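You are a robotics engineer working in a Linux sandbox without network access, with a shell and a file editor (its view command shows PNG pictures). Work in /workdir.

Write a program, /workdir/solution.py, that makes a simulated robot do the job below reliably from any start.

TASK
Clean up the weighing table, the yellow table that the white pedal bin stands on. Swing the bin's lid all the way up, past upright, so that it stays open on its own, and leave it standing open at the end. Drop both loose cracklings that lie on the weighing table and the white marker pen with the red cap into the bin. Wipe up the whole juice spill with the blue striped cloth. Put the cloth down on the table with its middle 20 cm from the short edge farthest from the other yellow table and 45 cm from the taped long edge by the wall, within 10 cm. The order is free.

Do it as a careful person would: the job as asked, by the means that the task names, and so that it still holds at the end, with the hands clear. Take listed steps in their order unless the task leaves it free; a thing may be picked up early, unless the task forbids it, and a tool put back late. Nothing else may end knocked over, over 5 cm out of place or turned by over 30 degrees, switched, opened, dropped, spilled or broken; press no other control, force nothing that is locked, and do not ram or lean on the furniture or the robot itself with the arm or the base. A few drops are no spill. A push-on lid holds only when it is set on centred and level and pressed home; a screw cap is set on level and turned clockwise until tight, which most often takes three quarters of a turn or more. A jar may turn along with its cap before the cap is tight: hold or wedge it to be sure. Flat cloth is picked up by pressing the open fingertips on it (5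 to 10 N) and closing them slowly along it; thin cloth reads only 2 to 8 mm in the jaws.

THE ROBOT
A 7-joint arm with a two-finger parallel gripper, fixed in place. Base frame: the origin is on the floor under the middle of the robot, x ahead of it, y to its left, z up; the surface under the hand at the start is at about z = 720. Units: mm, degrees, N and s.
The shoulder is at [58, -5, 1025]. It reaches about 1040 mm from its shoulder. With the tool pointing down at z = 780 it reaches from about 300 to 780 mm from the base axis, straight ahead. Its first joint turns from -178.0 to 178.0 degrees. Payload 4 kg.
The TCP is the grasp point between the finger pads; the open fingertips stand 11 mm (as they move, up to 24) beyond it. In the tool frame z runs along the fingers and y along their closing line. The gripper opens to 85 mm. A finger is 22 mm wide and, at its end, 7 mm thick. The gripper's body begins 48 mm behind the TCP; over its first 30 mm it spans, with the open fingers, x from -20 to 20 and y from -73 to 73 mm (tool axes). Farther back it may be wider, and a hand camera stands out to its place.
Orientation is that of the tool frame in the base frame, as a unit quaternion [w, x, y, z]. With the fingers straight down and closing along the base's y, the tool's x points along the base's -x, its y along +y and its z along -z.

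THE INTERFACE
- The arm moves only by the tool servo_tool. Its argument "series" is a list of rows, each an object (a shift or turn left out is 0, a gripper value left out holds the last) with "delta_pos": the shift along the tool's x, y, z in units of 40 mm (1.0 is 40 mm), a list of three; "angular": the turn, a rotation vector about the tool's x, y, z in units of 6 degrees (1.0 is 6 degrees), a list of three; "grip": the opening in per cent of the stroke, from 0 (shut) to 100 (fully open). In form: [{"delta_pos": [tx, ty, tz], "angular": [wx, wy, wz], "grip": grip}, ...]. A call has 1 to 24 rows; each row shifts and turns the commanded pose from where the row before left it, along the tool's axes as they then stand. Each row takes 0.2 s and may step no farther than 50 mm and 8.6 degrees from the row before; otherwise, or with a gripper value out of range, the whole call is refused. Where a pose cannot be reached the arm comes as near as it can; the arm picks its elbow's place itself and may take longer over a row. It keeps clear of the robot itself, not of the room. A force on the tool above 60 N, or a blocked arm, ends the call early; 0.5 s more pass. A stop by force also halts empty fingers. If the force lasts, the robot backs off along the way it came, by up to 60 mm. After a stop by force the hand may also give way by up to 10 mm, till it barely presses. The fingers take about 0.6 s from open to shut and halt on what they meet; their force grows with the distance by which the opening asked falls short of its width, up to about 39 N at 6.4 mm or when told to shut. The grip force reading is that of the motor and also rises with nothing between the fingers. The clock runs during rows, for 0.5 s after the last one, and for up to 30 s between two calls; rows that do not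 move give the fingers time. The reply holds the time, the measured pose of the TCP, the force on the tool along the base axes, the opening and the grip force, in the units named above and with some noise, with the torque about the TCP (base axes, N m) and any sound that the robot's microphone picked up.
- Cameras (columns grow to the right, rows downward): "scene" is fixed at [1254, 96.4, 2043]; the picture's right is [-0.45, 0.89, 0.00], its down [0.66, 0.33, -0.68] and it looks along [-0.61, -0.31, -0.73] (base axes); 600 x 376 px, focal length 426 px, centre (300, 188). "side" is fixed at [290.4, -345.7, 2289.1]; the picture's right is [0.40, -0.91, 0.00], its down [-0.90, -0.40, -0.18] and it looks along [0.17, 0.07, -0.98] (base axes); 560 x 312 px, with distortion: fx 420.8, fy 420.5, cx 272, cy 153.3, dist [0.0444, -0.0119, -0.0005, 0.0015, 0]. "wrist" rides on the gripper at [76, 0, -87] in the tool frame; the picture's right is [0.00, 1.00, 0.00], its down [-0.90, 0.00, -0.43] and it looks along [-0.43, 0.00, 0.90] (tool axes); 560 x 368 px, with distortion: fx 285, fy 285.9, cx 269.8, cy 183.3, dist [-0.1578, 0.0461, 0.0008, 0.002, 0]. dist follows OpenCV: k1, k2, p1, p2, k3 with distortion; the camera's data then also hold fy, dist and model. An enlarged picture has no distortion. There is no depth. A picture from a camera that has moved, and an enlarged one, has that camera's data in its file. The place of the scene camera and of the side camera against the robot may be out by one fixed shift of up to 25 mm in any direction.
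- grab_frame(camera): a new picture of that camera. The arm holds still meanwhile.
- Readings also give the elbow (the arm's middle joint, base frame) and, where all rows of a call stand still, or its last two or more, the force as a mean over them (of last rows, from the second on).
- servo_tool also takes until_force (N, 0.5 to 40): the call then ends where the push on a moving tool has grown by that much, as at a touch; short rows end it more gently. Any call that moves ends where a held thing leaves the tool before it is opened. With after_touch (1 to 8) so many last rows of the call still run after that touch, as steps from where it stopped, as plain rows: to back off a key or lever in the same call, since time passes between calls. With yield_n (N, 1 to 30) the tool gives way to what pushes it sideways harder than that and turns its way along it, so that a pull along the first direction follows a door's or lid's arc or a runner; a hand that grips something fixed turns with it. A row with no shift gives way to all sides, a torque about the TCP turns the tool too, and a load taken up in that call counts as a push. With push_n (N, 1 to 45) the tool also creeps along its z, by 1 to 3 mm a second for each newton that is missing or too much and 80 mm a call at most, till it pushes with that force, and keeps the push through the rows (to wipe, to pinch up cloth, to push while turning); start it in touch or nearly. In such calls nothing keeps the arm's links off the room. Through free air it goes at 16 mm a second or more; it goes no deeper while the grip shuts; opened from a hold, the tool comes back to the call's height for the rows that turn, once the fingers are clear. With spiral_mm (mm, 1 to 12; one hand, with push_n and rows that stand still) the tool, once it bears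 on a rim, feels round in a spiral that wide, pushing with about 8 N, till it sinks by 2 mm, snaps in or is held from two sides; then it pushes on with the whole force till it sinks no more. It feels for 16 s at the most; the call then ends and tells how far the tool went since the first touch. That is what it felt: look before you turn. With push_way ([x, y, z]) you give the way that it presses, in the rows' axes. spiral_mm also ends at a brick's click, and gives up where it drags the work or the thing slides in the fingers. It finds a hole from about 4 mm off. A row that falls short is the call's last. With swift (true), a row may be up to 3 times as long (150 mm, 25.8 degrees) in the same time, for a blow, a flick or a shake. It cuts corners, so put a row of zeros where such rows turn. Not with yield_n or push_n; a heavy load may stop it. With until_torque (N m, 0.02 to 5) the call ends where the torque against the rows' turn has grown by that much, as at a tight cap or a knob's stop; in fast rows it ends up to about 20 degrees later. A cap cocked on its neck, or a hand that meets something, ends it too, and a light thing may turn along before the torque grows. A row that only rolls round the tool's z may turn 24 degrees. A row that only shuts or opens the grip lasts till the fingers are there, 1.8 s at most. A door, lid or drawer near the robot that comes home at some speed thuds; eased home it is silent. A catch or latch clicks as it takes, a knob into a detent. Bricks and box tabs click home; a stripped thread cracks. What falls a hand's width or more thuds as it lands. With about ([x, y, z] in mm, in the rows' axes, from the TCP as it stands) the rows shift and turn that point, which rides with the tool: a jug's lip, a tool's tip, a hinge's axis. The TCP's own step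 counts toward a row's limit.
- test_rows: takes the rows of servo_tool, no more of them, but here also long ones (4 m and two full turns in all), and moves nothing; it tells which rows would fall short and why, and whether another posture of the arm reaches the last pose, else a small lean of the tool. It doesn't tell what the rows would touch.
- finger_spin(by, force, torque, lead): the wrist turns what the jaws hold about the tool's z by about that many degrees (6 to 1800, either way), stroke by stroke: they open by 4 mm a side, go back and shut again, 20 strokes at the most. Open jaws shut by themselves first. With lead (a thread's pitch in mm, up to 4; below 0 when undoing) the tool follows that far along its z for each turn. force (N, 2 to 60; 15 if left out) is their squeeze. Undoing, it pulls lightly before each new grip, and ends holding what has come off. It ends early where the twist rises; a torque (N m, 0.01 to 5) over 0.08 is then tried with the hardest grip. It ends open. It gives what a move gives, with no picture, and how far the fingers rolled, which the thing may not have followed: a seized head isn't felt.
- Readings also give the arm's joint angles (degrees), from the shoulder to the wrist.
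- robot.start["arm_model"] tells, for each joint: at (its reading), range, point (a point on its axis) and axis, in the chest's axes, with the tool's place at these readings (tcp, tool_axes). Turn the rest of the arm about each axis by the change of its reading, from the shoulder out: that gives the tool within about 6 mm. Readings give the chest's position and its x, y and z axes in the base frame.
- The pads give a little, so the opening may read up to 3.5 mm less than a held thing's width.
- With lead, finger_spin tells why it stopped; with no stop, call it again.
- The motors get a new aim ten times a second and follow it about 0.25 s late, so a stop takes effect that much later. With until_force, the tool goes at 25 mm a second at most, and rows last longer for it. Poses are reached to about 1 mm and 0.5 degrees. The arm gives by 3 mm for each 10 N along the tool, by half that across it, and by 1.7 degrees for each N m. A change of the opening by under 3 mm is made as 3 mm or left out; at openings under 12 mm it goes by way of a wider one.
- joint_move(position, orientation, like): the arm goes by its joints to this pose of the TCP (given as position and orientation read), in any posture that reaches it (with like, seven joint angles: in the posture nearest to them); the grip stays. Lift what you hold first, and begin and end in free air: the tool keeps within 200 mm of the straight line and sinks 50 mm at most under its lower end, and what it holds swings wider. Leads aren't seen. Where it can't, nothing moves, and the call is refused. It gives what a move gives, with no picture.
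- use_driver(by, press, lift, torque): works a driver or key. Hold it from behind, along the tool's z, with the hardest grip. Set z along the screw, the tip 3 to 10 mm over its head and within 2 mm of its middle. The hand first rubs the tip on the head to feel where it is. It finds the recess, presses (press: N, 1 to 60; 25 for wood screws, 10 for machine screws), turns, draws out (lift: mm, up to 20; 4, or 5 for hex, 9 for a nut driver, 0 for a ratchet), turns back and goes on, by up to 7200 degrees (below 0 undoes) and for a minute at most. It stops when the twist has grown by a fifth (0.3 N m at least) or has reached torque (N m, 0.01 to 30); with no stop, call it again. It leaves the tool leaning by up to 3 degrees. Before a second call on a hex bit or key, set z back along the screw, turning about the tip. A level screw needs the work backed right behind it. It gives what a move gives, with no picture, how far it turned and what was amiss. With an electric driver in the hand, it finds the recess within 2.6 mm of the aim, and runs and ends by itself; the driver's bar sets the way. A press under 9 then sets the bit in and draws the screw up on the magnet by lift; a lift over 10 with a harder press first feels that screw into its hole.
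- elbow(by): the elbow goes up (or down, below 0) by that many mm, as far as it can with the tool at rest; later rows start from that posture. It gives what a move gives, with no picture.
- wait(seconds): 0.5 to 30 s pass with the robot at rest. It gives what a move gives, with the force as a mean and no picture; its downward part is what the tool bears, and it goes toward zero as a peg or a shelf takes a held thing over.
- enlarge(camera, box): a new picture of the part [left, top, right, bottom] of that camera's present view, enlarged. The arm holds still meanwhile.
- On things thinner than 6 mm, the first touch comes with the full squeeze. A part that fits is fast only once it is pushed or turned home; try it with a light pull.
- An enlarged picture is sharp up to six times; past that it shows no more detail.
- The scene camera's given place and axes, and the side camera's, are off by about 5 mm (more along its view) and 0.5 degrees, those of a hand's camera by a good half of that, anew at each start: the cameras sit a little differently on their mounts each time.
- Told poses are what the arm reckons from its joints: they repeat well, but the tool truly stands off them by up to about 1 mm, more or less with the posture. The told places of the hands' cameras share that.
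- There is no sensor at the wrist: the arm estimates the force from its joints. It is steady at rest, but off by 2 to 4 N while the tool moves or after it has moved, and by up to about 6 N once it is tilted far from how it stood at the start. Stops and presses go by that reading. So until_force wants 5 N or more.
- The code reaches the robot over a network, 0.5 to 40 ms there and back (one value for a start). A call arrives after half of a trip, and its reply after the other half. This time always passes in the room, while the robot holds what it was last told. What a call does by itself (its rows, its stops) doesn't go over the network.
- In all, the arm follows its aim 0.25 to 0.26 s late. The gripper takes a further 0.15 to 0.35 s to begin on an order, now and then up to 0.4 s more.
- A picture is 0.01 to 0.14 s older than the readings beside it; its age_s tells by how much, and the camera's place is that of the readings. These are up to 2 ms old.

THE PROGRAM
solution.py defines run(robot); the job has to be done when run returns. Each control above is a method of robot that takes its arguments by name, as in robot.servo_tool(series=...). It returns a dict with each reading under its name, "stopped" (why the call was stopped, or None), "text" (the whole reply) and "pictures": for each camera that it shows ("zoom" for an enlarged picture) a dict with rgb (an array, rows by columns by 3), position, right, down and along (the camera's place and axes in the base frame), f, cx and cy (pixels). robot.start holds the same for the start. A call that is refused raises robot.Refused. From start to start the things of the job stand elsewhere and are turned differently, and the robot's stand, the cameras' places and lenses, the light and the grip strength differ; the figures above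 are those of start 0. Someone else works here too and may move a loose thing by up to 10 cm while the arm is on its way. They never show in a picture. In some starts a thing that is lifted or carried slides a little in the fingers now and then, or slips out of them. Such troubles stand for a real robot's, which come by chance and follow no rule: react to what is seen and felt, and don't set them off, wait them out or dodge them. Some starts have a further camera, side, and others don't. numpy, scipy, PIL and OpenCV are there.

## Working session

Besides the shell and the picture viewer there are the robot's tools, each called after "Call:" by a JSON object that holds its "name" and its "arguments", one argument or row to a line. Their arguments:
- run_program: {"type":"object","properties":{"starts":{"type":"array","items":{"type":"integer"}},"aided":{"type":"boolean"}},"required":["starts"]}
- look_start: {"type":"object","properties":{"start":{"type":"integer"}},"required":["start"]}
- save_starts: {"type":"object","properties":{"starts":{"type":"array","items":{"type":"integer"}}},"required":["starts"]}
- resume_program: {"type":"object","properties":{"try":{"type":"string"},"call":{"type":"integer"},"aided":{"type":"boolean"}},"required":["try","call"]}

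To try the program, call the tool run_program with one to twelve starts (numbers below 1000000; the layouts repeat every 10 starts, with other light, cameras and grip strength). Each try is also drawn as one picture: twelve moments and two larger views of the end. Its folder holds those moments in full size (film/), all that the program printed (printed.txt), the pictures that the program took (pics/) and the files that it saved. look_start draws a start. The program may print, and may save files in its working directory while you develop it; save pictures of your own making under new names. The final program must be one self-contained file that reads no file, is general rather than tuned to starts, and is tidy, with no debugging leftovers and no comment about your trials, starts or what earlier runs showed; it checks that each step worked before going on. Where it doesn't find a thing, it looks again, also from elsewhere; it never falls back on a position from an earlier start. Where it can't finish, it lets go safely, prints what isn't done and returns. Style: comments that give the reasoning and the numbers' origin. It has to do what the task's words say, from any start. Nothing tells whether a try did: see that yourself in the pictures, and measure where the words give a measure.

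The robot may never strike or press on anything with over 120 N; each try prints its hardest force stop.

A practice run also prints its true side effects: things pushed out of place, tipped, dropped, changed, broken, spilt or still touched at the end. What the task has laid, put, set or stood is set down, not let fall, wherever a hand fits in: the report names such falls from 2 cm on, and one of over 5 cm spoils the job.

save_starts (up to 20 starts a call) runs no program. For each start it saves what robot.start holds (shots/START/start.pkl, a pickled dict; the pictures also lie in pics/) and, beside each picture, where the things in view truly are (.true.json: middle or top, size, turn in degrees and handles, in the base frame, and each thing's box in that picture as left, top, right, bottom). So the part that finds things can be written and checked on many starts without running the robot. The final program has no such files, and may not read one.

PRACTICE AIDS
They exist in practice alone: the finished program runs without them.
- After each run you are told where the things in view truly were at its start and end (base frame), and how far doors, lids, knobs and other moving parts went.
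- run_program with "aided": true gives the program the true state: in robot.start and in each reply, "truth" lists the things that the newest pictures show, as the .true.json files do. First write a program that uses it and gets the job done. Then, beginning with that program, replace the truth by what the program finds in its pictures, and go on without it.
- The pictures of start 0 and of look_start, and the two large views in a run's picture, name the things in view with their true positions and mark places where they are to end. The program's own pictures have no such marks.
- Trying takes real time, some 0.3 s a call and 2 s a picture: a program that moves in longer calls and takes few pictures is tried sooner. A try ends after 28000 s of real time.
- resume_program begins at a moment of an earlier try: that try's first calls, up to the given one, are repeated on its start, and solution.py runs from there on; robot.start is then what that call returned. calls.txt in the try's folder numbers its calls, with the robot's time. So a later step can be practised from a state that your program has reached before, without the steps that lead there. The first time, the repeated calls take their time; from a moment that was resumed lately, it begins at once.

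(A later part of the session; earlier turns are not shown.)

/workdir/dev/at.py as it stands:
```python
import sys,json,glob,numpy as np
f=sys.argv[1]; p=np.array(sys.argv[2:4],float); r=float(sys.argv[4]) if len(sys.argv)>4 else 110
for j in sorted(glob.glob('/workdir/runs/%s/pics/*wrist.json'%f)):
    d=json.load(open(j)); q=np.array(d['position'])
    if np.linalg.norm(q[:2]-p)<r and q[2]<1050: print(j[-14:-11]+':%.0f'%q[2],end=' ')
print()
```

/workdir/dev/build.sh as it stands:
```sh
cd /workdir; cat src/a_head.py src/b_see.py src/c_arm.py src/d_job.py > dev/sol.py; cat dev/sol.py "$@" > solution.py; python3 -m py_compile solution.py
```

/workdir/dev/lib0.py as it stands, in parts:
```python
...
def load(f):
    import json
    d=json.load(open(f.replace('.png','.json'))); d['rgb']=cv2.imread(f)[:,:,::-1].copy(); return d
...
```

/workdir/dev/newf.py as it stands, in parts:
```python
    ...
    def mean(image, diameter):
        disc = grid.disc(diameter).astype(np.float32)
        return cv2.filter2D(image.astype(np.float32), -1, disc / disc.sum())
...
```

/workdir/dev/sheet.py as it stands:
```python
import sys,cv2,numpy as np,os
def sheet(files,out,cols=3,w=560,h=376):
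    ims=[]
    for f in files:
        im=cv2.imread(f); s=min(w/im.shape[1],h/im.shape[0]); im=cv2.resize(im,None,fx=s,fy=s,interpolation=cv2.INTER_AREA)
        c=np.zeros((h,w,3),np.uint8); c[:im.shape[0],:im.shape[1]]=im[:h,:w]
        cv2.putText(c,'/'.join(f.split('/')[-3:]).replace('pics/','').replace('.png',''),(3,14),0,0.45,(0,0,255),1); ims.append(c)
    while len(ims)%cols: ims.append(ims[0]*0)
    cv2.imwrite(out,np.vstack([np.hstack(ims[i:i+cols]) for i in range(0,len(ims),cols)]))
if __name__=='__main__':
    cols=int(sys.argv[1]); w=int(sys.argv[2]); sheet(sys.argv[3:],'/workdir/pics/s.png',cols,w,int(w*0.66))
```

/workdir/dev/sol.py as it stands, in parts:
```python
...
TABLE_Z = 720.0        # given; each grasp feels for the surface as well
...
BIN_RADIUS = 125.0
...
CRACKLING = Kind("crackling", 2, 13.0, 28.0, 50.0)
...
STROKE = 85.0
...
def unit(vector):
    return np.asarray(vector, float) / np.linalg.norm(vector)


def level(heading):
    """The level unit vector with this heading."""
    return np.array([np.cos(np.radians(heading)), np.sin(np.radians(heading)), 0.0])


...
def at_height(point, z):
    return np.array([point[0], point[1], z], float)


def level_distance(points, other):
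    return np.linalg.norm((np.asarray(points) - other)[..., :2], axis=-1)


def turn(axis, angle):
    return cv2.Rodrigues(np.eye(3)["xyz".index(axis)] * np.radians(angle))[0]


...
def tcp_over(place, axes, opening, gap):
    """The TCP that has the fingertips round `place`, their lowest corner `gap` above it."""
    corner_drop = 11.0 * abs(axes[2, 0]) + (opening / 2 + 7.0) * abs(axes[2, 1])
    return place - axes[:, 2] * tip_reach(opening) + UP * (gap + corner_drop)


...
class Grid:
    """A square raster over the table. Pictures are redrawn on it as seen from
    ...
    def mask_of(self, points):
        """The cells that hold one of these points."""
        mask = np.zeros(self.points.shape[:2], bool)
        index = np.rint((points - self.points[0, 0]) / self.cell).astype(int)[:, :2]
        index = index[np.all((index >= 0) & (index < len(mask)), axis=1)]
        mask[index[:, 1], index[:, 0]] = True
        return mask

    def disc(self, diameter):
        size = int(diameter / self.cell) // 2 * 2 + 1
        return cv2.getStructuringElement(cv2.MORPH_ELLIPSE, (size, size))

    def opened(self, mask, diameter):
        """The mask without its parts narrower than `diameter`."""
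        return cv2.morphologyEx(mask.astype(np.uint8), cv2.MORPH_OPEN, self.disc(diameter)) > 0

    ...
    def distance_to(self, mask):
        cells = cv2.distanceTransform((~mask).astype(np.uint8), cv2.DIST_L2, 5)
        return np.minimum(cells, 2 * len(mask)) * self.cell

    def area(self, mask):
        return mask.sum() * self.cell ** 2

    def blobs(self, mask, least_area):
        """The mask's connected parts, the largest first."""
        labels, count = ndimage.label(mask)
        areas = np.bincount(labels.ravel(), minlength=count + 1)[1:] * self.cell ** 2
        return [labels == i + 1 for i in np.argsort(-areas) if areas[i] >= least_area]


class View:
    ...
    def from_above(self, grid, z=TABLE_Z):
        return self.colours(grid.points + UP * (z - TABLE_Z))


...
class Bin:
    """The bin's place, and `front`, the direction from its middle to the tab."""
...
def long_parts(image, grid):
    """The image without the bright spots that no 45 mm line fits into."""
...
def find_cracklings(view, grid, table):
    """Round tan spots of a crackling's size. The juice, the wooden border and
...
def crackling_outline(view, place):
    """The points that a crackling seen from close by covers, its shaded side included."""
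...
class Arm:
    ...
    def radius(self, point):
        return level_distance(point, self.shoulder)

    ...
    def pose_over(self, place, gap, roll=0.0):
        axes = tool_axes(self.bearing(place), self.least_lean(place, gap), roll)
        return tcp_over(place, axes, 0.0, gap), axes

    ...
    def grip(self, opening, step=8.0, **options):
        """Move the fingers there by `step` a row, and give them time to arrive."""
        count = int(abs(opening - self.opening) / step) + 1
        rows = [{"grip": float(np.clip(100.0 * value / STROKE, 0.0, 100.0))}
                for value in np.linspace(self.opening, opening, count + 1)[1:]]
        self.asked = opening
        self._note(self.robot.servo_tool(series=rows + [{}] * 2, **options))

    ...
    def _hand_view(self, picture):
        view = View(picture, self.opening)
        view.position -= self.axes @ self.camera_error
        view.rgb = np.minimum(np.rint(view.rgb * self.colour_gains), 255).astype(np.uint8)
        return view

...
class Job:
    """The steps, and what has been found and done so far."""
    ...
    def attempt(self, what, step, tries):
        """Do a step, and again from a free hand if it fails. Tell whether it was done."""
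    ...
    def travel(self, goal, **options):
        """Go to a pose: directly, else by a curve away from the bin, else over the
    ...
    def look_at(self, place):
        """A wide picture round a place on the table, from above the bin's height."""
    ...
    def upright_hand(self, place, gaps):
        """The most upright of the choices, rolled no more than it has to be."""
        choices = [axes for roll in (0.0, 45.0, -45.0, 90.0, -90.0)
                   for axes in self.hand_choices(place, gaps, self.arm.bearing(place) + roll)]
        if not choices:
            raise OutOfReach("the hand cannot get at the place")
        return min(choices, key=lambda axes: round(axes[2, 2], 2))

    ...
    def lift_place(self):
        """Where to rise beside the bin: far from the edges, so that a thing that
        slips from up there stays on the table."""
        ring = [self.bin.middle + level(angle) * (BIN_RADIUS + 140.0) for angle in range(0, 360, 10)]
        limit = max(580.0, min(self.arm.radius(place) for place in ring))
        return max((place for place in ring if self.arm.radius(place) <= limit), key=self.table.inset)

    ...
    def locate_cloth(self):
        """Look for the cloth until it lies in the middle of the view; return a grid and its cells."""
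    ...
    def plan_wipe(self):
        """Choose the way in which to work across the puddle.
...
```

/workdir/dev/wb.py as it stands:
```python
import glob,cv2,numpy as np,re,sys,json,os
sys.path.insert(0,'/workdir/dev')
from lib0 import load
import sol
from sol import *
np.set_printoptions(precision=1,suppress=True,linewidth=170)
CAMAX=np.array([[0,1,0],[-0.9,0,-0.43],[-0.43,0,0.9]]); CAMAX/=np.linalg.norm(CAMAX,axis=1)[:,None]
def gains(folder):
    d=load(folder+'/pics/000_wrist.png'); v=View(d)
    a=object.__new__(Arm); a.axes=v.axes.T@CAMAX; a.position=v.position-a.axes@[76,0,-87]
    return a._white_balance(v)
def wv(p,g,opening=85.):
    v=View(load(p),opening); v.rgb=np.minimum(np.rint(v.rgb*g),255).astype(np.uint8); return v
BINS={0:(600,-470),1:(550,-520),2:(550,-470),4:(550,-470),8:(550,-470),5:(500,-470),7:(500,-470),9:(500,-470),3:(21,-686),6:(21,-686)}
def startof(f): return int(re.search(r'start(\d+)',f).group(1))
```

Call:
{"name": "run_program", "arguments": {
  "starts": [1001,1002,1003,1005,1006,1010],
  "aided": true
}}

```text
start 1001: the program ran to its end; ended at 271 s after 174 calls; force stops 0; side effects: none; picture: runs/025_start1001/film.png
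truly, at the start (base frame, mm): pedal bin lid middle [549.0, -519.0, 1083.0], turned to -0.0 degrees (shut 0.0, open 94.0); pork crackling middle [335.0, 42.0, 727.0], turned 73.0 degrees; pedal bin middle [550.0, -520.0, 892.0], turned -135.0 degrees; pork crackling middle [335.0, -190.0, 726.0], turned -45.0 degrees; marker pen middle [390.0, 120.0, 729.0], turned -180.0 degrees; dish cloth middle [649.0, -99.0, 721.0], its own corners [[825.0, -235.0, 721.0], [785.0, 66.0, 721.0], [483.0, 31.0, 721.0], [523.0, -269.0, 721.0]], 100% lying open; weighing table top [680.0, -350.0, 720.0], turned 90.0 degrees
truly, at the end (base frame, mm): pedal bin lid middle [655.0, -625.0, 1194.0], turned to 94.0 degrees (shut 0.0, open 94.0); pork crackling middle [478.0, -598.0, 754.0], turned -29.0 degrees; pedal bin middle [550.0, -520.0, 892.0], turned -135.0 degrees; pork crackling middle [503.0, -526.0, 750.0], turned 19.0 degrees; marker pen middle [562.0, -520.0, 752.0], turned 133.0 degrees; dish cloth middle [649.0, -99.0, 721.0], its own corners [[825.0, -235.0, 721.0], [785.0, 66.0, 721.0], [483.0, 31.0, 721.0], [523.0, -269.0, 721.0]], 100% lying open; weighing table top [680.0, -350.0, 720.0], turned 90.0 degrees
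truly, parts that move: pedal bin lid turns from 0 (shut) to 94 (open) degrees: -0 at the start, -0 to 94 on the way, 94 at the end; pedal turns from 0 (shut) to 6 (open) degrees: -0 at the start, -0 to -0 on the way, -0 at the end
crackling: test drop
crackling: stopped in row 6: the held thing left the tool; the commanded pose is now the measured one
marker: it is no longer where it was seen
crackling: test drop
crackling: stopped in row 12: the held thing left the tool; the commanded pose is now the measured one
Done.

start 1002: the program ran to its end; ended at 483 s after 343 calls; force stops 0; side effects: dish cloth was laid on the spill, not wiped over it; picture: runs/025_start1002/film.png
truly, at the start (base frame, mm): pedal bin lid middle [549.0, -469.0, 1083.0], turned to -0.0 degrees (shut 0.0, open 94.0); pork crackling middle [306.0, 132.0, 727.0], turned 3.0 degrees; pedal bin middle [550.0, -470.0, 892.0], turned -135.0 degrees; pork crackling middle [390.0, -109.0, 726.0], turned -170.0 degrees; marker pen middle [390.0, 170.0, 729.0], turned -180.0 degrees; dish cloth middle [649.0, -49.0, 721.0], its own corners [[825.0, -185.0, 721.0], [785.0, 116.0, 721.0], [483.0, 81.0, 721.0], [523.0, -219.0, 721.0]], 100% lying open; weighing table top [680.0, -300.0, 720.0], turned 90.0 degrees
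truly, at the end (base frame, mm): pedal bin lid middle [655.0, -575.0, 1194.0], turned to 94.0 degrees (shut 0.0, open 94.0); pork crackling middle [387.0, 5.0, 726.0], turned -81.0 degrees; pedal bin middle [550.0, -470.0, 892.0], turned -135.0 degrees; pork crackling middle [397.0, -143.0, 727.0], turned -151.0 degrees; marker pen middle [565.0, -488.0, 754.0], turned 134.0 degrees; dish cloth middle [649.0, -49.0, 721.0], its own corners [[825.0, -185.0, 721.0], [785.0, 116.0, 721.0], [483.0, 81.0, 721.0], [523.0, -219.0, 721.0]], 100% lying open; weighing table top [680.0, -300.0, 720.0], turned 90.0 degrees
truly, parts that move: pedal bin lid turns from 0 (shut) to 94 (open) degrees: -0 at the start, -0 to 94 on the way, 94 at the end; pedal turns from 0 (shut) to 6 (open) degrees: -0 at the start, -0 to -0 on the way, -0 at the end
crackling: stopped in row 4: the held thing left the tool; the commanded pose is now the measured one
crackling: stopped in row 12: the held thing left the tool; the commanded pose is now the measured one
marker: test drop
crackling: stopped in row 4: the held thing left the tool; the commanded pose is now the measured one
crackling: stopped in row 5: the held thing left the tool; the commanded pose is now the measured one
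marker: stopped in row 3: the held thing left the tool; the commanded pose is now the measured one
crackling: it was found neither on the table nor in the bin
crackling: it was found neither on the table nor in the bin
crackling: it was found neither on the table nor in the bin
crackling: it was found neither on the table nor in the bin
crackling: it was found neither on the table nor in the bin
crackling: it was found neither on the table nor in the bin
Not done: 2 crackling not in the bin

start 1003: the program ran to its end; ended at 271 s after 169 calls; force stops 0; side effects: none; picture: runs/025_start1003/film.png
truly, at the start (base frame, mm): pedal bin lid middle [21.0, -685.0, 1083.0], turned to -0.0 degrees (shut 0.0, open 94.0); pork crackling middle [346.0, -46.0, 727.0], turned -20.0 degrees; pedal bin middle [21.0, -686.0, 892.0], turned -180.0 degrees; pork crackling middle [150.0, -229.0, 726.0], turned 61.0 degrees; marker pen middle [361.0, -120.0, 729.0], turned 135.0 degrees; dish cloth middle [389.0, -458.0, 721.0], its own corners [[417.0, -678.0, 721.0], [602.0, -438.0, 721.0], [364.0, -249.0, 721.0], [180.0, -489.0, 721.0]], 100% lying open; weighing table top [233.0, -658.0, 720.0], turned 45.0 degrees
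truly, at the end (base frame, mm): pedal bin lid middle [21.0, -834.0, 1194.0], turned to 94.0 degrees (shut 0.0, open 94.0); pork crackling middle [56.0, -704.0, 749.0], turned -1.0 degrees; pedal bin middle [21.0, -686.0, 892.0], turned 180.0 degrees; pork crackling middle [100.0, -629.0, 749.0], turned -134.0 degrees; marker pen middle [20.0, -695.0, 754.0], turned -88.0 degrees; dish cloth middle [389.0, -458.0, 721.0], its own corners [[417.0, -678.0, 721.0], [602.0, -438.0, 721.0], [364.0, -249.0, 721.0], [180.0, -489.0, 721.0]], 100% lying open; weighing table top [233.0, -658.0, 720.0], turned 45.0 degrees
truly, parts that move: pedal bin lid turns from 0 (shut) to 94 (open) degrees: -0 at the start, -0 to 94 on the way, 94 at the end; pedal turns from 0 (shut) to 6 (open) degrees: -0 at the start, -0 to -0 on the way, -0 at the end
crackling: test drop
crackling: test drop
marker: test drop
Done.

start 1005: the program ran to its end; ended at 281 s after 173 calls; force stops 0; side effects: dish cloth was laid on the spill, not wiped over it; picture: runs/025_start1005/film.png
truly, at the start (base frame, mm): pedal bin lid middle [499.0, -469.0, 1083.0], turned to -0.0 degrees (shut 0.0, open 94.0); pork crackling middle [304.0, 79.0, 727.0], turned 3.0 degrees; pedal bin middle [500.0, -470.0, 892.0], turned -135.0 degrees; pork crackling middle [276.0, -207.0, 726.0], turned -88.0 degrees; marker pen middle [340.0, 170.0, 729.0], turned -180.0 degrees; dish cloth middle [599.0, -49.0, 721.0], its own corners [[775.0, -185.0, 721.0], [735.0, 116.0, 721.0], [433.0, 81.0, 721.0], [473.0, -219.0, 721.0]], 100% lying open; weighing table top [630.0, -300.0, 720.0], turned 90.0 degrees
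truly, at the end (base frame, mm): pedal bin lid middle [605.0, -575.0, 1194.0], turned to 94.0 degrees (shut 0.0, open 94.0); pork crackling middle [542.0, -410.0, 751.0], turned -100.0 degrees; pedal bin middle [500.0, -470.0, 892.0], turned -135.0 degrees; marker pen middle [515.0, -485.0, 752.0], turned 133.0 degrees; dish cloth middle [599.0, -49.0, 721.0], its own corners [[775.0, -185.0, 721.0], [735.0, 116.0, 721.0], [433.0, 81.0, 721.0], [473.0, -218.0, 721.0]], 100% lying open; weighing table top [630.0, -300.0, 720.0], turned 90.0 degrees
truly, parts that move: pedal bin lid turns from 0 (shut) to 94 (open) degrees: -0 at the start, -0 to 94 on the way, 94 at the end; pedal turns from 0 (shut) to 6 (open) degrees: -0 at the start, -0 to -0 on the way, -0 at the end
crackling: test drop
crackling: test drop
marker: test drop
crackling: stopped in row 3: the held thing left the tool; the commanded pose is now the measured one
Done.

start 1006: the program ran to its end; ended at 313 s after 189 calls; force stops 0; side effects: dish cloth was laid on the spill, not wiped over it; picture: runs/025_start1006/film.png
truly, at the start (base frame, mm): pedal bin lid middle [21.0, -685.0, 1083.0], turned to -0.0 degrees (shut 0.0, open 94.0); pork crackling middle [316.0, -232.0, 727.0], turned -167.0 degrees; pedal bin middle [21.0, -686.0, 892.0], turned -180.0 degrees; pork crackling middle [140.0, -211.0, 726.0], turned -53.0 degrees; marker pen middle [361.0, -120.0, 729.0], turned 135.0 degrees; dish cloth middle [389.0, -458.0, 721.0], its own corners [[417.0, -678.0, 721.0], [602.0, -438.0, 721.0], [364.0, -249.0, 721.0], [180.0, -489.0, 721.0]], 100% lying open; weighing table top [233.0, -658.0, 720.0], turned 45.0 degrees
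truly, at the end (base frame, mm): pedal bin lid middle [21.0, -834.0, 1194.0], turned to 94.0 degrees (shut 0.0, open 94.0); pork crackling middle [89.0, -553.0, 725.0], turned 75.0 degrees; pedal bin middle [21.0, -686.0, 892.0], turned 180.0 degrees; pork crackling middle [77.0, -603.0, 750.0], turned -133.0 degrees; marker pen middle [15.0, -689.0, 754.0], turned -95.0 degrees; dish cloth middle [389.0, -459.0, 721.0], its own corners [[417.0, -678.0, 721.0], [602.0, -438.0, 721.0], [364.0, -249.0, 721.0], [180.0, -490.0, 721.0]], 100% lying open; weighing table top [233.0, -658.0, 720.0], turned 45.0 degrees
truly, parts that move: pedal bin lid turns from 0 (shut) to 94 (open) degrees: -0 at the start, -0 to 94 on the way, 94 at the end; pedal turns from 0 (shut) to 6 (open) degrees: -0 at the start, -0 to -0 on the way, -0 at the end
crackling: test drop
crackling: the hand cannot get at it
marker: test drop
crackling: test drop
crackling: stopped in row 12: the held thing left the tool; the commanded pose is now the measured one
crackling: the hand cannot get at it
crackling: the hand cannot get at it
Done.

start 1010: the program ran to its end; ended at 282 s after 182 calls; force stops 0; side effects: none; picture: runs/025_start1010/film.png
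truly, at the start (base frame, mm): pedal bin lid middle [599.0, -469.0, 1083.0], turned to -0.0 degrees (shut 0.0, open 94.0); pork crackling middle [391.0, 116.0, 727.0], turned -168.0 degrees; pedal bin middle [600.0, -470.0, 892.0], turned -135.0 degrees; pork crackling middle [374.0, 5.0, 726.0], turned -81.0 degrees; marker pen middle [440.0, 170.0, 729.0], turned -180.0 degrees; dish cloth middle [699.0, -49.0, 721.0], its own corners [[875.0, -185.0, 721.0], [835.0, 116.0, 721.0], [533.0, 81.0, 721.0], [573.0, -219.0, 721.0]], 100% lying open; weighing table top [730.0, -300.0, 720.0], turned 90.0 degrees
truly, at the end (base frame, mm): pedal bin lid middle [705.0, -575.0, 1194.0], turned to 94.0 degrees (shut 0.0, open 94.0); pork crackling middle [562.0, -516.0, 750.0], turned 123.0 degrees; pedal bin middle [600.0, -470.0, 892.0], turned -135.0 degrees; pork crackling middle [598.0, -453.0, 749.0], turned 134.0 degrees; marker pen middle [576.0, -503.0, 752.0], turned 144.0 degrees; dish cloth middle [699.0, -49.0, 721.0], its own corners [[875.0, -185.0, 721.0], [835.0, 116.0, 721.0], [533.0, 81.0, 721.0], [573.0, -219.0, 721.0]], 100% lying open; weighing table top [730.0, -300.0, 720.0], turned 90.0 degrees
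truly, parts that move: pedal bin lid turns from 0 (shut) to 94 (open) degrees: -0 at the start, -0 to 94 on the way, 94 at the end; pedal turns from 0 (shut) to 6 (open) degrees: -0 at the start, -0 to -0 on the way, -0 at the end
crackling: stopped in row 3: the held thing left the tool; the commanded pose is now the measured one
crackling: test drop
marker: test drop
crackling: test drop
Done.
```

```bash
cd /workdir && grep "look_closely\|bin_one" runs/025_start1002/trace.txt | cut -c1-150 | head -24; echo; grep "count\|bin_one\|one_more" runs/025_start1006/trace.txt | cut -c1-150; python3 dev/at.py 025_start1002 387 5 70;  python3 dev/at.py 025_start1002 397 -143 70; ls runs/025_start1006/pics/*wrist.png | tail -4
```

```text
  67.5 look_closely(crackling,[311.  129.2 720. ]) -> (View,None,pts1927[305.  130.2 720. ]) | tips [310.4 128.5 882.4] w 84.8 q [ -7  14 -40 127  14 
  80.6 bin_one(crackling) -> EXC stopped in row 4: the held thing left the tool; the commanded pose is now the measured one | tips [305.  129.9 757.4]
  84.0 look_closely(crackling,[305.  130.2 720. ]) -> (View,None,pts1905[302.  124.6 720. ]) | tips [305.2 130.1 883.2] w 85.3 q [ -4  13 -36 128  11 
 101.7 bin_one(crackling) -> EXC stopped in row 12: the held thing left the tool; the commanded pose is now the measured one | tips [519.1 -24.9 766.1
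 105.7 look_closely(marker,[395.  169.1 720. ]) -> (View,[-1.  0.  0.],pts6000[389.  168.2 720. ]) | tips [395.6 169.7 884.6] w 85.3 q [  1  25 -35 11
 133.0 bin_one(marker) -> EXC test drop | tips [ 576.6 -318.1 1155.9] w 50.4 q [-37  36 -17  34  12  99  -4] F 0
 136.2 look_closely(crackling,[519.1 -24.9 720. ]) -> (View,None,pts2620[508.7  21.8 720. ]) | tips [518.3 -26.  883.1] w 85.3 q [-21  32 -26  97  17 
 137.2 look_closely(crackling,[508.7  21.8 720. ]) -> (View,None,pts2879[510.1  22.9 720. ]) | tips [508.7  22.2 884.7] w 85.3 q [-16  32 -28  98  17 
 152.3 bin_one(crackling) -> EXC stopped in row 4: the held thing left the tool; the commanded pose is now the measured one | tips [397.  -22.5 764.7]
 155.4 look_closely(crackling,[397.  -22.5 720. ]) -> (View,None,pts2078[ 389.8 -111.   720. ]) | tips [397.  -23.1 884.6] w 85.3 q [-26  19 -27 119  
 157.1 look_closely(crackling,[ 389.8 -111.   720. ]) -> (View,None,pts2100[ 389.2 -111.   720. ]) | tips [ 389.5 -110.3  883.2] w 85.3 q [-36  19 -21
 172.2 bin_one(crackling) -> EXC stopped in row 5: the held thing left the tool; the commanded pose is now the measured one | tips [ 466.3 -144.6  765
 177.8 look_closely(marker,[ 576.6 -318.1  720. ]) -> (View,[-0.9  0.5  0. ],pts6000[ 581.  -319.6  720. ]) | tips [ 578.7 -314.4  887.2] w 85.3 q [-3
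 194.0 bin_one(marker) -> EXC stopped in row 3: the held thing left the tool; the commanded pose is now the measured one | tips [ 580.5 -320.2  752.9]
 197.6 look_closely(crackling,[ 466.3 -144.6  720. ]) -> None | tips [ 466.5 -144.1  883.9] w 85.3 q [-34  28 -20 102  12  52 -12] F 0
 198.7 look_closely(crackling,[ 393.1 -115.   720. ]) -> None | tips [ 392.9 -115.9  884. ] w 85.3 q [-36  20 -22 116  10  46 -10] F 0
 198.7 look_closely(crackling,[ 462.  -857.4  720. ]) -> None | tips [ 392.9 -115.9  884. ] w 85.3 q [-36  20 -22 116  10  46 -10] F 0
 198.7 look_closely(crackling,[ 374.7 -945.1  720. ]) -> None | tips [ 392.9 -115.9  884. ] w 85.3 q [-36  20 -22 116  10  46 -10] F 0
 204.1 look_closely(crackling,[386.1   6.  720. ]) -> None | tips [388.3   6.2 883. ] w 85.3 q [-24  18 -30 120  13  44 -14] F 0
 211.6 look_closely(crackling,[ 395.3 -144.7  720. ]) -> None | tips [ 395.1 -142.7  883.2] w 85.3 q [-39  21 -20 114   9  47  -9] F 0
 213.2 look_closely(crackling,[386.1   4.3 720. ]) -> None | tips [386.9   4.6 884.6] w 85.3 q [-23  18 -30 120  12  45 -13] F 0
 236.8 bin_one(crackling) -> EXC it was found neither on the table nor in the bin | tips [ 544.5 -470.  1168.5] w 85.3 q [-45  35  -1  38   0  83   0]
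 248.7 look_closely(crackling,[385.5   5.6 720. ]) -> None | tips [385.1   6.7 884.9] w 85.3 q [-21  17 -26 121  10  44 -11] F 0
 254.4 look_closely(crackling,[ 395.1 -144.6  720. ]) -> None | tips [ 394.7 -146.3  883.6] w 85.3 q [-35  20 -15 114   7  46  -7] F 0

  90.3 bin_one(crackling) -> EXC test drop | tips [ 139.6 -587.2 1155.9] w 50.4 q [-85  36  -7  34   4 101  -1] F 0
 101.5 bin_one(crackling) -> EXC the hand cannot get at it | tips [  90.5 -546.6  889.7] w 85.1 q [-67  28   9 114  61  22 -68] F 0
 137.7 bin_one(marker) -> EXC test drop | tips [ 120.1 -604.  1156.3] w 50.1 q [-92  37 -25  33  17 100  -6] F 0
 158.5 bin_one(crackling) -> EXC test drop | tips [ 231.2 -258.9  767.7] w 50.4 q [-74  32 -24 131  33  24 -33] F 0
 188.1 bin_one(crackling) -> EXC stopped in row 12: the held thing left the tool; the commanded pose is now the measured one | tips [  20.5 -688.3 115
 189.3 one_more_in_bin(marker) -> False | tips [  21.9 -682.2 1167.4] w 84.8 q [-99  39 -20  33  15  85  -5] F 0
count marker [0, 0] [2, 1]
 238.8 bin_one(marker) -> None | tips [  22.8 -683.9 1165.8] w 84.8 q [-93  37   3  34  -3  84   1] F 0
 239.6 one_more_in_bin(crackling) -> True | tips [  21.7 -682.1 1167.4] w 84.8 q [-92  37   3  34  -2  84   1] F 0
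 239.6 bin_one(crackling) -> None | tips [  21.7 -682.1 1167.4] w 84.8 q [-92  37   3  34  -2  84   1] F 0
 244.3 bin_one(crackling) -> EXC the hand cannot get at it | tips [  94.2 -550.8  888.2] w 84.8 q [-42  38  37 108  34  25 -92] F 0
 256.2 bin_one(crackling) -> EXC the hand cannot get at it | tips [  92.5 -546.7  887.9] w 84.8 q [-50  31  32 113  32  15 -42] F 0
 309.6 one_more_in_bin(crackling) -> True | tips [  20.8 -680.6 1165. ] w 84.8 q [-93  37   2  36  -2  84   1] F 0
 309.6 bin_one(crackling) -> None | tips [  20.8 -680.6 1165. ] w 84.8 q [-93  37   2  36  -2  84   1] F 0
023:962 
020:960 121:980 124:848 155:981 
runs/025_start1006/pics/215_wrist.png
runs/025_start1006/pics/217_wrist.png
runs/025_start1006/pics/219_wrist.png
runs/025_start1006/pics/222_wrist.png
```

```bash
cd /workdir && python3 dev/at.py 025_start1002 463 7 12;  python3 dev/at.py 025_start1002 466 -173 12; A=$(python3 dev/at.py 025_start1002 463 7 12 | cut -d: -f1); B=$(python3 dev/at.py 025_start1002 466 -173 12 | cut -d: -f1); python3 dev/sheet.py 3 540 runs/025_start1002/pics/${A}_wrist.png runs/025_start1002/pics/${B}_wrist.png runs/025_start1006/pics/219_wrist.png
```

```text
160:980 168:982 199:982 206:981 254:981 262:980 269:980 290:982 296:980 322:981 328:982 337:981 358:981 362:981 368:980 
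166:980 204:980 214:981 256:982 260:981 273:981 305:982 326:980 330:979 341:980 366:980 377:980 
```

View /workdir/pics/s.png

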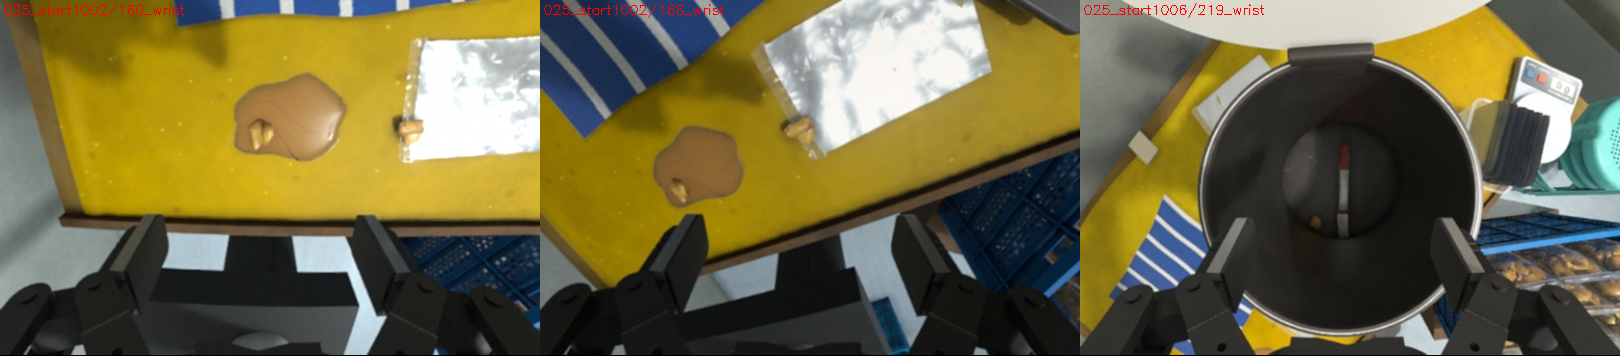

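```bash
cd /workdir && cat > dev/t22.py <<'E'
from wb import *
import pickle
data,tabs=pickle.load(open('dev/lab.pkl','rb'))
f='runs/025_start1002'; g=gains(f); T=[]
for n,pl in (('160',(387,5)),('168',(387,5)),('166',(397,-143)),('204',(397,-143))):
    v=wv(f+'/pics/%s_wrist.png'%n,g); pl=at_height(pl,720); grid=Grid(pl,210,1.)
    ss=find_cracklings(v,grid,tabs[2]); print(n,[(s.place,round(s.score,2)) for s in ss])
    top = v.from_above(grid, TABLE_Z + CRACKLING.height / 2)
    tan = cv2.GaussianBlur(top.tan, (0, 0), 1.2 / grid.cell)
    contrast = cv2.morphologyEx(tan, cv2.MORPH_OPEN, grid.disc(11.0)) - long_parts(tan, grid)
    im=np.dstack([top.b,top.g,top.r]).astype(np.uint8)
    for s in ss:
        o=crackling_outline(v,s.place); w=[np.ptp(o@level(h)) for h in range(0,180,15)]; print('  ',o.mean(0),min(w),max(w))
        c,_=cv2.findContours(grid.mask_of(o).astype(np.uint8),0,1); cv2.drawContours(im,c,-1,(0,0,255))
    sl=np.s_[160:260,160:260]
    T.append(np.vstack([im[sl],np.dstack([np.clip(tan*2,0,255)[sl]]*3),np.dstack([np.clip(contrast*8,0,255)[sl]]*3)]).astype(np.uint8))
f='runs/025_start1006'; g=gains(f); v=wv(f+'/pics/219_wrist.png',g); m=np.array([21,-686,720.])
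grid=Grid(m,125,1.); top=v.from_above(grid,751.5)
r, g, b = (cv2.GaussianBlur(channel, (0, 0), 1.5) for channel in (top.r, top.g, top.b))
coloured = (level_distance(grid.points, m) < BIN_RADIUS) & (r - b > np.maximum(0.35 * r, 8.0))
red = coloured & (r - g > 0.7 * (r - b))
print([(grid.area(p),grid.points[p].mean(0)) for p in grid.blobs(grid.opened(coloured & ~red, 11.0), 200.0)])
cv2.imwrite('pics/k.png',cv2.resize(np.hstack(T),None,fx=1.7,fy=1.7))
E
python3 dev/t22.py
```

```text
160 []
168 []
166 []
204 []
[(np.float64(673.0), array([  91.7, -591.9,  720. ])), (np.float64(640.0), array([  76.8, -609.1,  720. ]))]
```

View /workdir/pics/k.png

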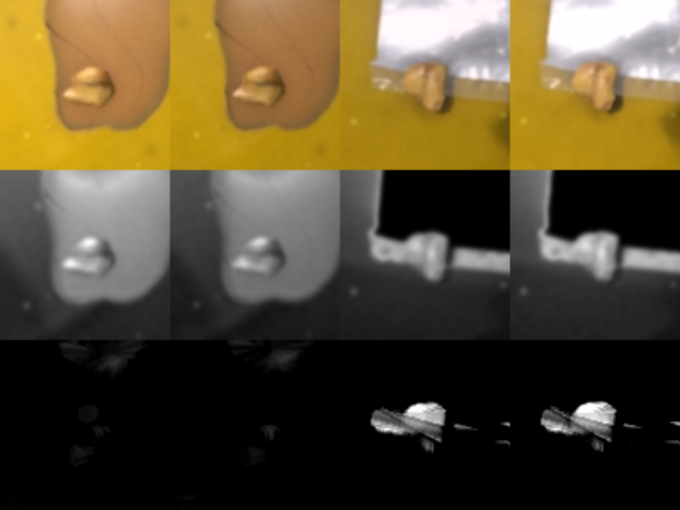

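```bash
cd /workdir && cat > dev/collect.py <<'E'

import pickle as _pk
def run(robot):
    job=Job(robot); arm=job.arm
    job.attempt('s',job.survey,2); job.attempt('c',job.calibrate,2); job.attempt('l',job.open_lid,2); job.plan_wipe()
    rng=np.random.default_rng(int(robot.start['pictures']['wrist']['rgb'].sum()))
    def truth():
        r=robot.grab_frame(camera='wrist'); v=arm._hand_view(r['pictures']['wrist'])
        return v,[at_height(x['centre'],720) for x in r.get('truth',[]) if 'crack' in x['name'] and x['centre'][2]>700]
    near=job.clutter[level_distance(job.clutter,job.puddle)<330]
    near=near[level_distance(near,job.bin.middle)>200]
    d=level_distance(near,job.puddle); c=near.mean(axis=0); e=unit(job.puddle-c)
    edge=near[(near-c)@e>((near-c)@e).max()-25]
    grid,cloth=job.locate_cloth(); cl=grid.points[cloth&(grid.distance_to(~cloth)<4)]; cl=cl[arm.radius(cl)<560]
    pick=lambda a:a[rng.integers(len(a))]
    b=job.lift_place()
    targets=[('puddle',job.puddle),('flap',pick(edge)+e*8),('pedge',job.puddle+level(rng.uniform(0,360))*35),('flap',pick(edge)+e*12),('pouch',pick(near)),
             ('cedge',pick(cl)),('pedge',job.puddle+level(rng.uniform(0,360))*25),('bin',job.bin.middle+turn('z',-20)@unit(b-job.bin.middle)*185)]
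    out=[]; place=job.hints[CRACKLING][0]
    def close(p):
        axes=job.upright_hand(p,[150.]); job.travel((tcp_over(p,axes,0.,150.),axes),opening=STROKE)
        v,pts=truth(); return v,pts,min(pts,key=lambda q:level_distance(q,p))
    v,pts,place=close(place)
    for what,t in targets:
        def step():
            global_axis=None
            g=Grid(place,14,1.); o=g.points[level_distance(g.points,place)<14]
            job.pick(CRACKLING,v,None,o)
            job.travel(arm.pose_over(t,25.),step=28.); arm.grip(50.,step=30.)
        job.attempt(what,step,1)
        try:
            p=at_height(arm.tips,720)+level(rng.uniform(0,360))*rng.uniform(20,60)
            v,pts,place=close(p); out.append((what,'off',v,p,pts,place))
            p=place+level(rng.uniform(0,360))*rng.uniform(0,100)
            job.look_at(p); w,_=truth(); out.append((what,'wide',w,p,pts,place))
            v,pts,place=close(place); out.append((what,'on',v,place,pts,place))
        except (Failure,ValueError) as ex: print('look',ex)
    _pk.dump(([(a,b_,c_.__dict__,d_,e_,f_) for a,b_,c_,d_,e_,f_ in out],job.table.__dict__,job.bin.__dict__),open('coll.pkl','wb'))
E
sh dev/build.sh dev/collect.py
```

```text
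(no output)
```

Call:
{"name": "run_program", "arguments": {
  "starts": [1004,1007,1011,1013,48,45],
  "aided": true
}}

```text
start 1004: the program ran to its end; ended at 279 s after 197 calls; force stops 0; side effects: dish cloth was laid on the spill, not wiped over it; picture: runs/026_start1004/film.png
truly, at the start (base frame, mm): pedal bin lid middle [549.0, -469.0, 1083.0], turned to -0.0 degrees (shut 0.0, open 94.0); pork crackling middle [377.0, 231.0, 727.0], turned -80.0 degrees; pedal bin middle [550.0, -470.0, 892.0], turned -135.0 degrees; pork crackling middle [306.0, -204.0, 726.0], turned 89.0 degrees; marker pen middle [390.0, 170.0, 729.0], turned -180.0 degrees; dish cloth middle [649.0, -49.0, 721.0], its own corners [[825.0, -185.0, 721.0], [785.0, 116.0, 721.0], [483.0, 81.0, 721.0], [523.0, -219.0, 721.0]], 100% lying open; weighing table top [680.0, -300.0, 720.0], turned 90.0 degrees
truly, at the end (base frame, mm): pedal bin lid middle [655.0, -575.0, 1194.0], turned to 94.0 degrees (shut 0.0, open 94.0); pork crackling middle [377.0, 233.0, 727.0], turned -83.0 degrees; pedal bin middle [550.0, -470.0, 892.0], turned -135.0 degrees; pork crackling middle [420.0, -6.0, 725.0], turned 11.0 degrees; marker pen middle [390.0, 170.0, 729.0], turned -180.0 degrees; dish cloth middle [648.0, -49.0, 721.0], its own corners [[825.0, -184.0, 721.0], [784.0, 116.0, 721.0], [482.0, 81.0, 721.0], [523.0, -219.0, 721.0]], 100% lying open; weighing table top [680.0, -300.0, 720.0], turned 90.0 degrees; flat pouch middle [431.0, -235.0, 722.0]; pedal middle [444.0, -364.0, 759.0], turned to -0.0 degrees (shut 0.0, open 6.0)
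truly, parts that move: pedal bin lid turns from 0 (shut) to 94 (open) degrees: -0 at the start, -0 to 94 on the way, 94 at the end; pedal turns from 0 (shut) to 6 (open) degrees: -0 at the start, -0 to -0 on the way, -0 at the end
bin: the bin is in the way

start 1007: the program ran to its end; ended at 274 s after 194 calls; force stops 0; side effects: dish cloth was laid on the spill, not wiped over it; picture: runs/026_start1007/film.png
truly, at the start (base frame, mm): pedal bin lid middle [499.0, -469.0, 1083.0], turned to -0.0 degrees (shut 0.0, open 94.0); pork crackling middle [353.0, 233.0, 727.0], turned -46.0 degrees; pedal bin middle [500.0, -470.0, 892.0], turned -135.0 degrees; pork crackling middle [275.0, -283.0, 726.0], turned -110.0 degrees; marker pen middle [340.0, 170.0, 729.0], turned -180.0 degrees; dish cloth middle [599.0, -49.0, 721.0], its own corners [[775.0, -185.0, 721.0], [735.0, 116.0, 721.0], [433.0, 81.0, 721.0], [473.0, -219.0, 721.0]], 100% lying open; weighing table top [630.0, -300.0, 720.0], turned 90.0 degrees
truly, at the end (base frame, mm): pedal bin lid middle [605.0, -575.0, 1194.0], turned to 94.0 degrees (shut 0.0, open 94.0); pork crackling middle [353.0, 233.0, 727.0], turned -46.0 degrees; pedal bin middle [500.0, -470.0, 892.0], turned -135.0 degrees; pork crackling middle [353.0, -45.0, 725.0], turned -145.0 degrees; marker pen middle [340.0, 170.0, 729.0], turned 180.0 degrees; dish cloth middle [598.0, -48.0, 721.0], its own corners [[774.0, -184.0, 721.0], [734.0, 116.0, 721.0], [432.0, 82.0, 721.0], [472.0, -218.0, 721.0]], 100% lying open; weighing table top [630.0, -300.0, 720.0], turned 90.0 degrees; flat pouch middle [381.0, -235.0, 722.0]; pedal middle [394.0, -364.0, 759.0], turned to -0.0 degrees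 (shut 0.0, open 6.0)
truly, parts that move: pedal bin lid turns from 0 (shut) to 94 (open) degrees: -0 at the start, -0 to 94 on the way, 94 at the end; pedal turns from 0 (shut) to 6 (open) degrees: -0 at the start, -0 to -0 on the way, -0 at the end
bin: the bin is in the way

start 1011: the program ran to its end; ended at 262 s after 194 calls; force stops 0; side effects: dish cloth was laid on the spill, not wiped over it; picture: runs/026_start1011/film.png
truly, at the start (base frame, mm): pedal bin lid middle [549.0, -519.0, 1083.0], turned to -0.0 degrees (shut 0.0, open 94.0); pork crackling middle [335.0, 42.0, 727.0], turned 73.0 degrees; pedal bin middle [550.0, -520.0, 892.0], turned -135.0 degrees; pork crackling middle [335.0, -190.0, 726.0], turned -45.0 degrees; marker pen middle [390.0, 120.0, 729.0], turned -180.0 degrees; dish cloth middle [649.0, -99.0, 721.0], its own corners [[825.0, -235.0, 721.0], [785.0, 66.0, 721.0], [483.0, 31.0, 721.0], [523.0, -269.0, 721.0]], 100% lying open; weighing table top [680.0, -350.0, 720.0], turned 90.0 degrees
truly, at the end (base frame, mm): pedal bin lid middle [655.0, -625.0, 1194.0], turned to 94.0 degrees (shut 0.0, open 94.0); pork crackling middle [388.0, -90.0, 725.0], turned 166.0 degrees; pedal bin middle [550.0, -520.0, 892.0], turned -135.0 degrees; pork crackling middle [335.0, -190.0, 726.0], turned -45.0 degrees; marker pen middle [390.0, 120.0, 729.0], turned 180.0 degrees; dish cloth middle [649.0, -99.0, 721.0], its own corners [[824.0, -235.0, 721.0], [785.0, 65.0, 721.0], [483.0, 32.0, 721.0], [522.0, -268.0, 721.0]], 100% lying open; weighing table top [680.0, -350.0, 720.0], turned 90.0 degrees; flat pouch middle [431.0, -281.0, 722.0]; pedal middle [444.0, -414.0, 759.0], turned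 to -0.0 degrees (shut 0.0, open 6.0)
truly, parts that move: pedal bin lid turns from 0 (shut) to 94 (open) degrees: -0 at the start, -0 to 94 on the way, 94 at the end; pedal turns from 0 (shut) to 6 (open) degrees: -0 at the start, -0 to -0 on the way, -0 at the end
bin: the bin is in the way

start 1013: the program ran to its end; ended at 256 s after 189 calls; force stops 0; side effects: dish cloth was laid on the spill, not wiped over it; picture: runs/026_start1013/film.png
truly, at the start (base frame, mm): pedal bin lid middle [21.0, -685.0, 1083.0], turned to -0.0 degrees (shut 0.0, open 94.0); pork crackling middle [346.0, -46.0, 727.0], turned -20.0 degrees; pedal bin middle [21.0, -686.0, 892.0], turned -180.0 degrees; pork crackling middle [150.0, -229.0, 726.0], turned 61.0 degrees; marker pen middle [361.0, -120.0, 729.0], turned 135.0 degrees; dish cloth middle [389.0, -458.0, 721.0], its own corners [[417.0, -678.0, 721.0], [602.0, -438.0, 721.0], [364.0, -249.0, 721.0], [180.0, -489.0, 721.0]], 100% lying open; weighing table top [233.0, -658.0, 720.0], turned 45.0 degrees
truly, at the end (base frame, mm): pedal bin lid middle [21.0, -834.0, 1194.0], turned to 94.0 degrees (shut 0.0, open 94.0); pork crackling middle [346.0, -46.0, 727.0], turned -20.0 degrees; pedal bin middle [21.0, -686.0, 892.0], turned 180.0 degrees; pork crackling middle [244.0, -287.0, 726.0], turned -111.0 degrees; marker pen middle [360.0, -121.0, 729.0], turned 134.0 degrees; dish cloth middle [389.0, -458.0, 721.0], its own corners [[417.0, -678.0, 721.0], [602.0, -438.0, 721.0], [364.0, -249.0, 721.0], [180.0, -489.0, 721.0]], 100% lying open; weighing table top [233.0, -658.0, 720.0], turned 45.0 degrees; flat pouch middle [103.0, -435.0, 722.0]; pedal middle [21.0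, -536.0, 759.0], turned to -0.0 degrees (shut 0.0, open 6.0)
truly, parts that move: pedal bin lid turns from 0 (shut) to 94 (open) degrees: -0 at the start, -0 to 94 on the way, 94 at the end; pedal turns from 0 (shut) to 6 (open) degrees: -0 at the start, -0 to -0 on the way, -0 at the end
bin: stopped in row 3: the held thing left the tool; the commanded pose is now the measured one

start 48: the program ran to its end; ended at 258 s after 193 calls; force stops 0; side effects: dish cloth was laid on the spill, not wiped over it; picture: runs/026_start48/film.png
truly, at the start (base frame, mm): pedal bin lid middle [549.0, -469.0, 1083.0], turned to -0.0 degrees (shut 0.0, open 94.0); pork crackling middle [470.0, 224.0, 727.0], turned -79.0 degrees; pedal bin middle [550.0, -470.0, 892.0], turned -135.0 degrees; pork crackling middle [416.0, 81.0, 726.0], turned -70.0 degrees; marker pen middle [390.0, 170.0, 729.0], turned -180.0 degrees; dish cloth middle [649.0, -49.0, 721.0], its own corners [[825.0, -185.0, 721.0], [785.0, 116.0, 721.0], [483.0, 81.0, 721.0], [523.0, -219.0, 721.0]], 100% lying open; weighing table top [680.0, -300.0, 720.0], turned 90.0 degrees
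truly, at the end (base frame, mm): pedal bin lid middle [655.0, -575.0, 1194.0], turned to 94.0 degrees (shut 0.0, open 94.0); pork crackling middle [470.0, 224.0, 727.0], turned -79.0 degrees; pedal bin middle [550.0, -470.0, 892.0], turned -135.0 degrees; pork crackling middle [402.0, -59.0, 726.0], turned 172.0 degrees; marker pen middle [390.0, 169.0, 728.0], turned -180.0 degrees; dish cloth middle [649.0, -49.0, 721.0], its own corners [[825.0, -185.0, 721.0], [785.0, 116.0, 721.0], [483.0, 81.0, 721.0], [523.0, -218.0, 721.0]], 100% lying open; weighing table top [680.0, -300.0, 720.0], turned 90.0 degrees; flat pouch middle [431.0, -235.0, 722.0]; pedal middle [444.0, -364.0, 759.0], turned to -0.0 degrees (shut 0.0, open 6.0)
truly, parts that move: pedal bin lid turns from 0 (shut) to 94 (open) degrees: -0 at the start, -0 to 94 on the way, 94 at the end; pedal turns from 0 (shut) to 6 (open) degrees: -0 at the start, -0 to -0 on the way, -0 at the end
bin: the bin is in the way

start 45: the program ran to its end; ended at 284 s after 196 calls; force stops 0; side effects: dish cloth was laid on the spill, not wiped over it; picture: runs/026_start45/film.png
truly, at the start (base frame, mm): pedal bin lid middle [499.0, -469.0, 1083.0], turned to -0.0 degrees (shut 0.0, open 94.0); pork crackling middle [304.0, 79.0, 727.0], turned 3.0 degrees; pedal bin middle [500.0, -470.0, 892.0], turned -135.0 degrees; pork crackling middle [276.0, -207.0, 726.0], turned -88.0 degrees; marker pen middle [340.0, 170.0, 729.0], turned -180.0 degrees; dish cloth middle [599.0, -49.0, 721.0], its own corners [[775.0, -185.0, 721.0], [735.0, 116.0, 721.0], [433.0, 81.0, 721.0], [473.0, -219.0, 721.0]], 100% lying open; weighing table top [630.0, -300.0, 720.0], turned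 90.0 degrees
truly, at the end (base frame, mm): pedal bin lid middle [605.0, -575.0, 1194.0], turned to 94.0 degrees (shut 0.0, open 94.0); pork crackling middle [304.0, 79.0, 727.0], turned 3.0 degrees; pedal bin middle [500.0, -470.0, 892.0], turned -135.0 degrees; pork crackling middle [375.0, -6.0, 725.0], turned -164.0 degrees; marker pen middle [340.0, 170.0, 729.0], turned 180.0 degrees; dish cloth middle [598.0, -48.0, 721.0], its own corners [[774.0, -184.0, 721.0], [734.0, 116.0, 721.0], [432.0, 82.0, 721.0], [472.0, -218.0, 721.0]], 100% lying open; weighing table top [630.0, -300.0, 720.0], turned 90.0 degrees; flat pouch middle [383.0, -235.0, 722.0]; pedal middle [394.0, -364.0, 759.0], turned to -0.0 degrees (shut 0.0, open 6.0)
truly, parts that move: pedal bin lid turns from 0 (shut) to 94 (open) degrees: -0 at the start, -0 to 94 on the way, 94 at the end; pedal turns from 0 (shut) to 6 (open) degrees: -0 at the start, -0 to -0 on the way, -0 at the end
bin: the bin is in the way
```

```bash
cd /workdir && cat > dev/mk3.py <<'E'
from wb import *
import pickle
def mk(cls,d): o=object.__new__(cls); o.__dict__.update(d); return o
S=[]
for f in sorted(glob.glob('runs/026_*/coll.pkl')):
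    out,t,b=pickle.load(open(f,'rb')); t=mk(Table,t); b=mk(Bin,b)
    for what,how,v,p,pts,place in out:
        if what!='bin': S.append((what,how,mk(View,v),p,pts,place,t,b))
data,tabs=pickle.load(open('dev/lab.pkl','rb'))
for kind,p,g,pts,pl in data:
    L=startof(p)%10; b=Bin(at_height(BINS[L],720),level(90 if L in (3,6) else 135))
    if kind in('close','hardc'): S.append((kind,'on',wv(p,g),pl,pts,pl,tabs[L],b))
f='runs/025_start1002'; g=gains(f); P=[at_height(x,720) for x in ((387,5),(397,-143))]
for n,i in (('160',0),('168',0),('166',1),('204',1)):
    S.append((['pedge','flap'][i],'on',wv(f+'/pics/%s_wrist.png'%n,g),P[i],P,P[i],tabs[2],Bin(at_height(BINS[2],720),level(135))))
pickle.dump(S,open('dev/lab2.pkl','wb'))
T=[]
for what,how,v,p,pts,pl,t,b in sorted(S,key=lambda s:s[0]):
    if how=='on' and what not in('close','hardc'):
        tp=v.from_above(Grid(pl,50,1.),726); im=np.dstack([tp.b,tp.g,tp.r]).astype(np.uint8)[::-1].copy()
        ss=[s for s in find_cracklings(v,Grid(p,210,1.),t) if level_distance(s.place,pl)<15]
        if not ss: cv2.putText(im,'miss',(1,9),0,0.4,(0,0,255))
        T.append(im)
T+=[np.zeros_like(T[0])]*(-len(T)%16); cv2.imwrite('pics/k.png',np.vstack([np.hstack(T[i:i+16]) for i in range(0,len(T),16)]))
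E
python3 dev/mk3.py
```

```text
(no output)
```

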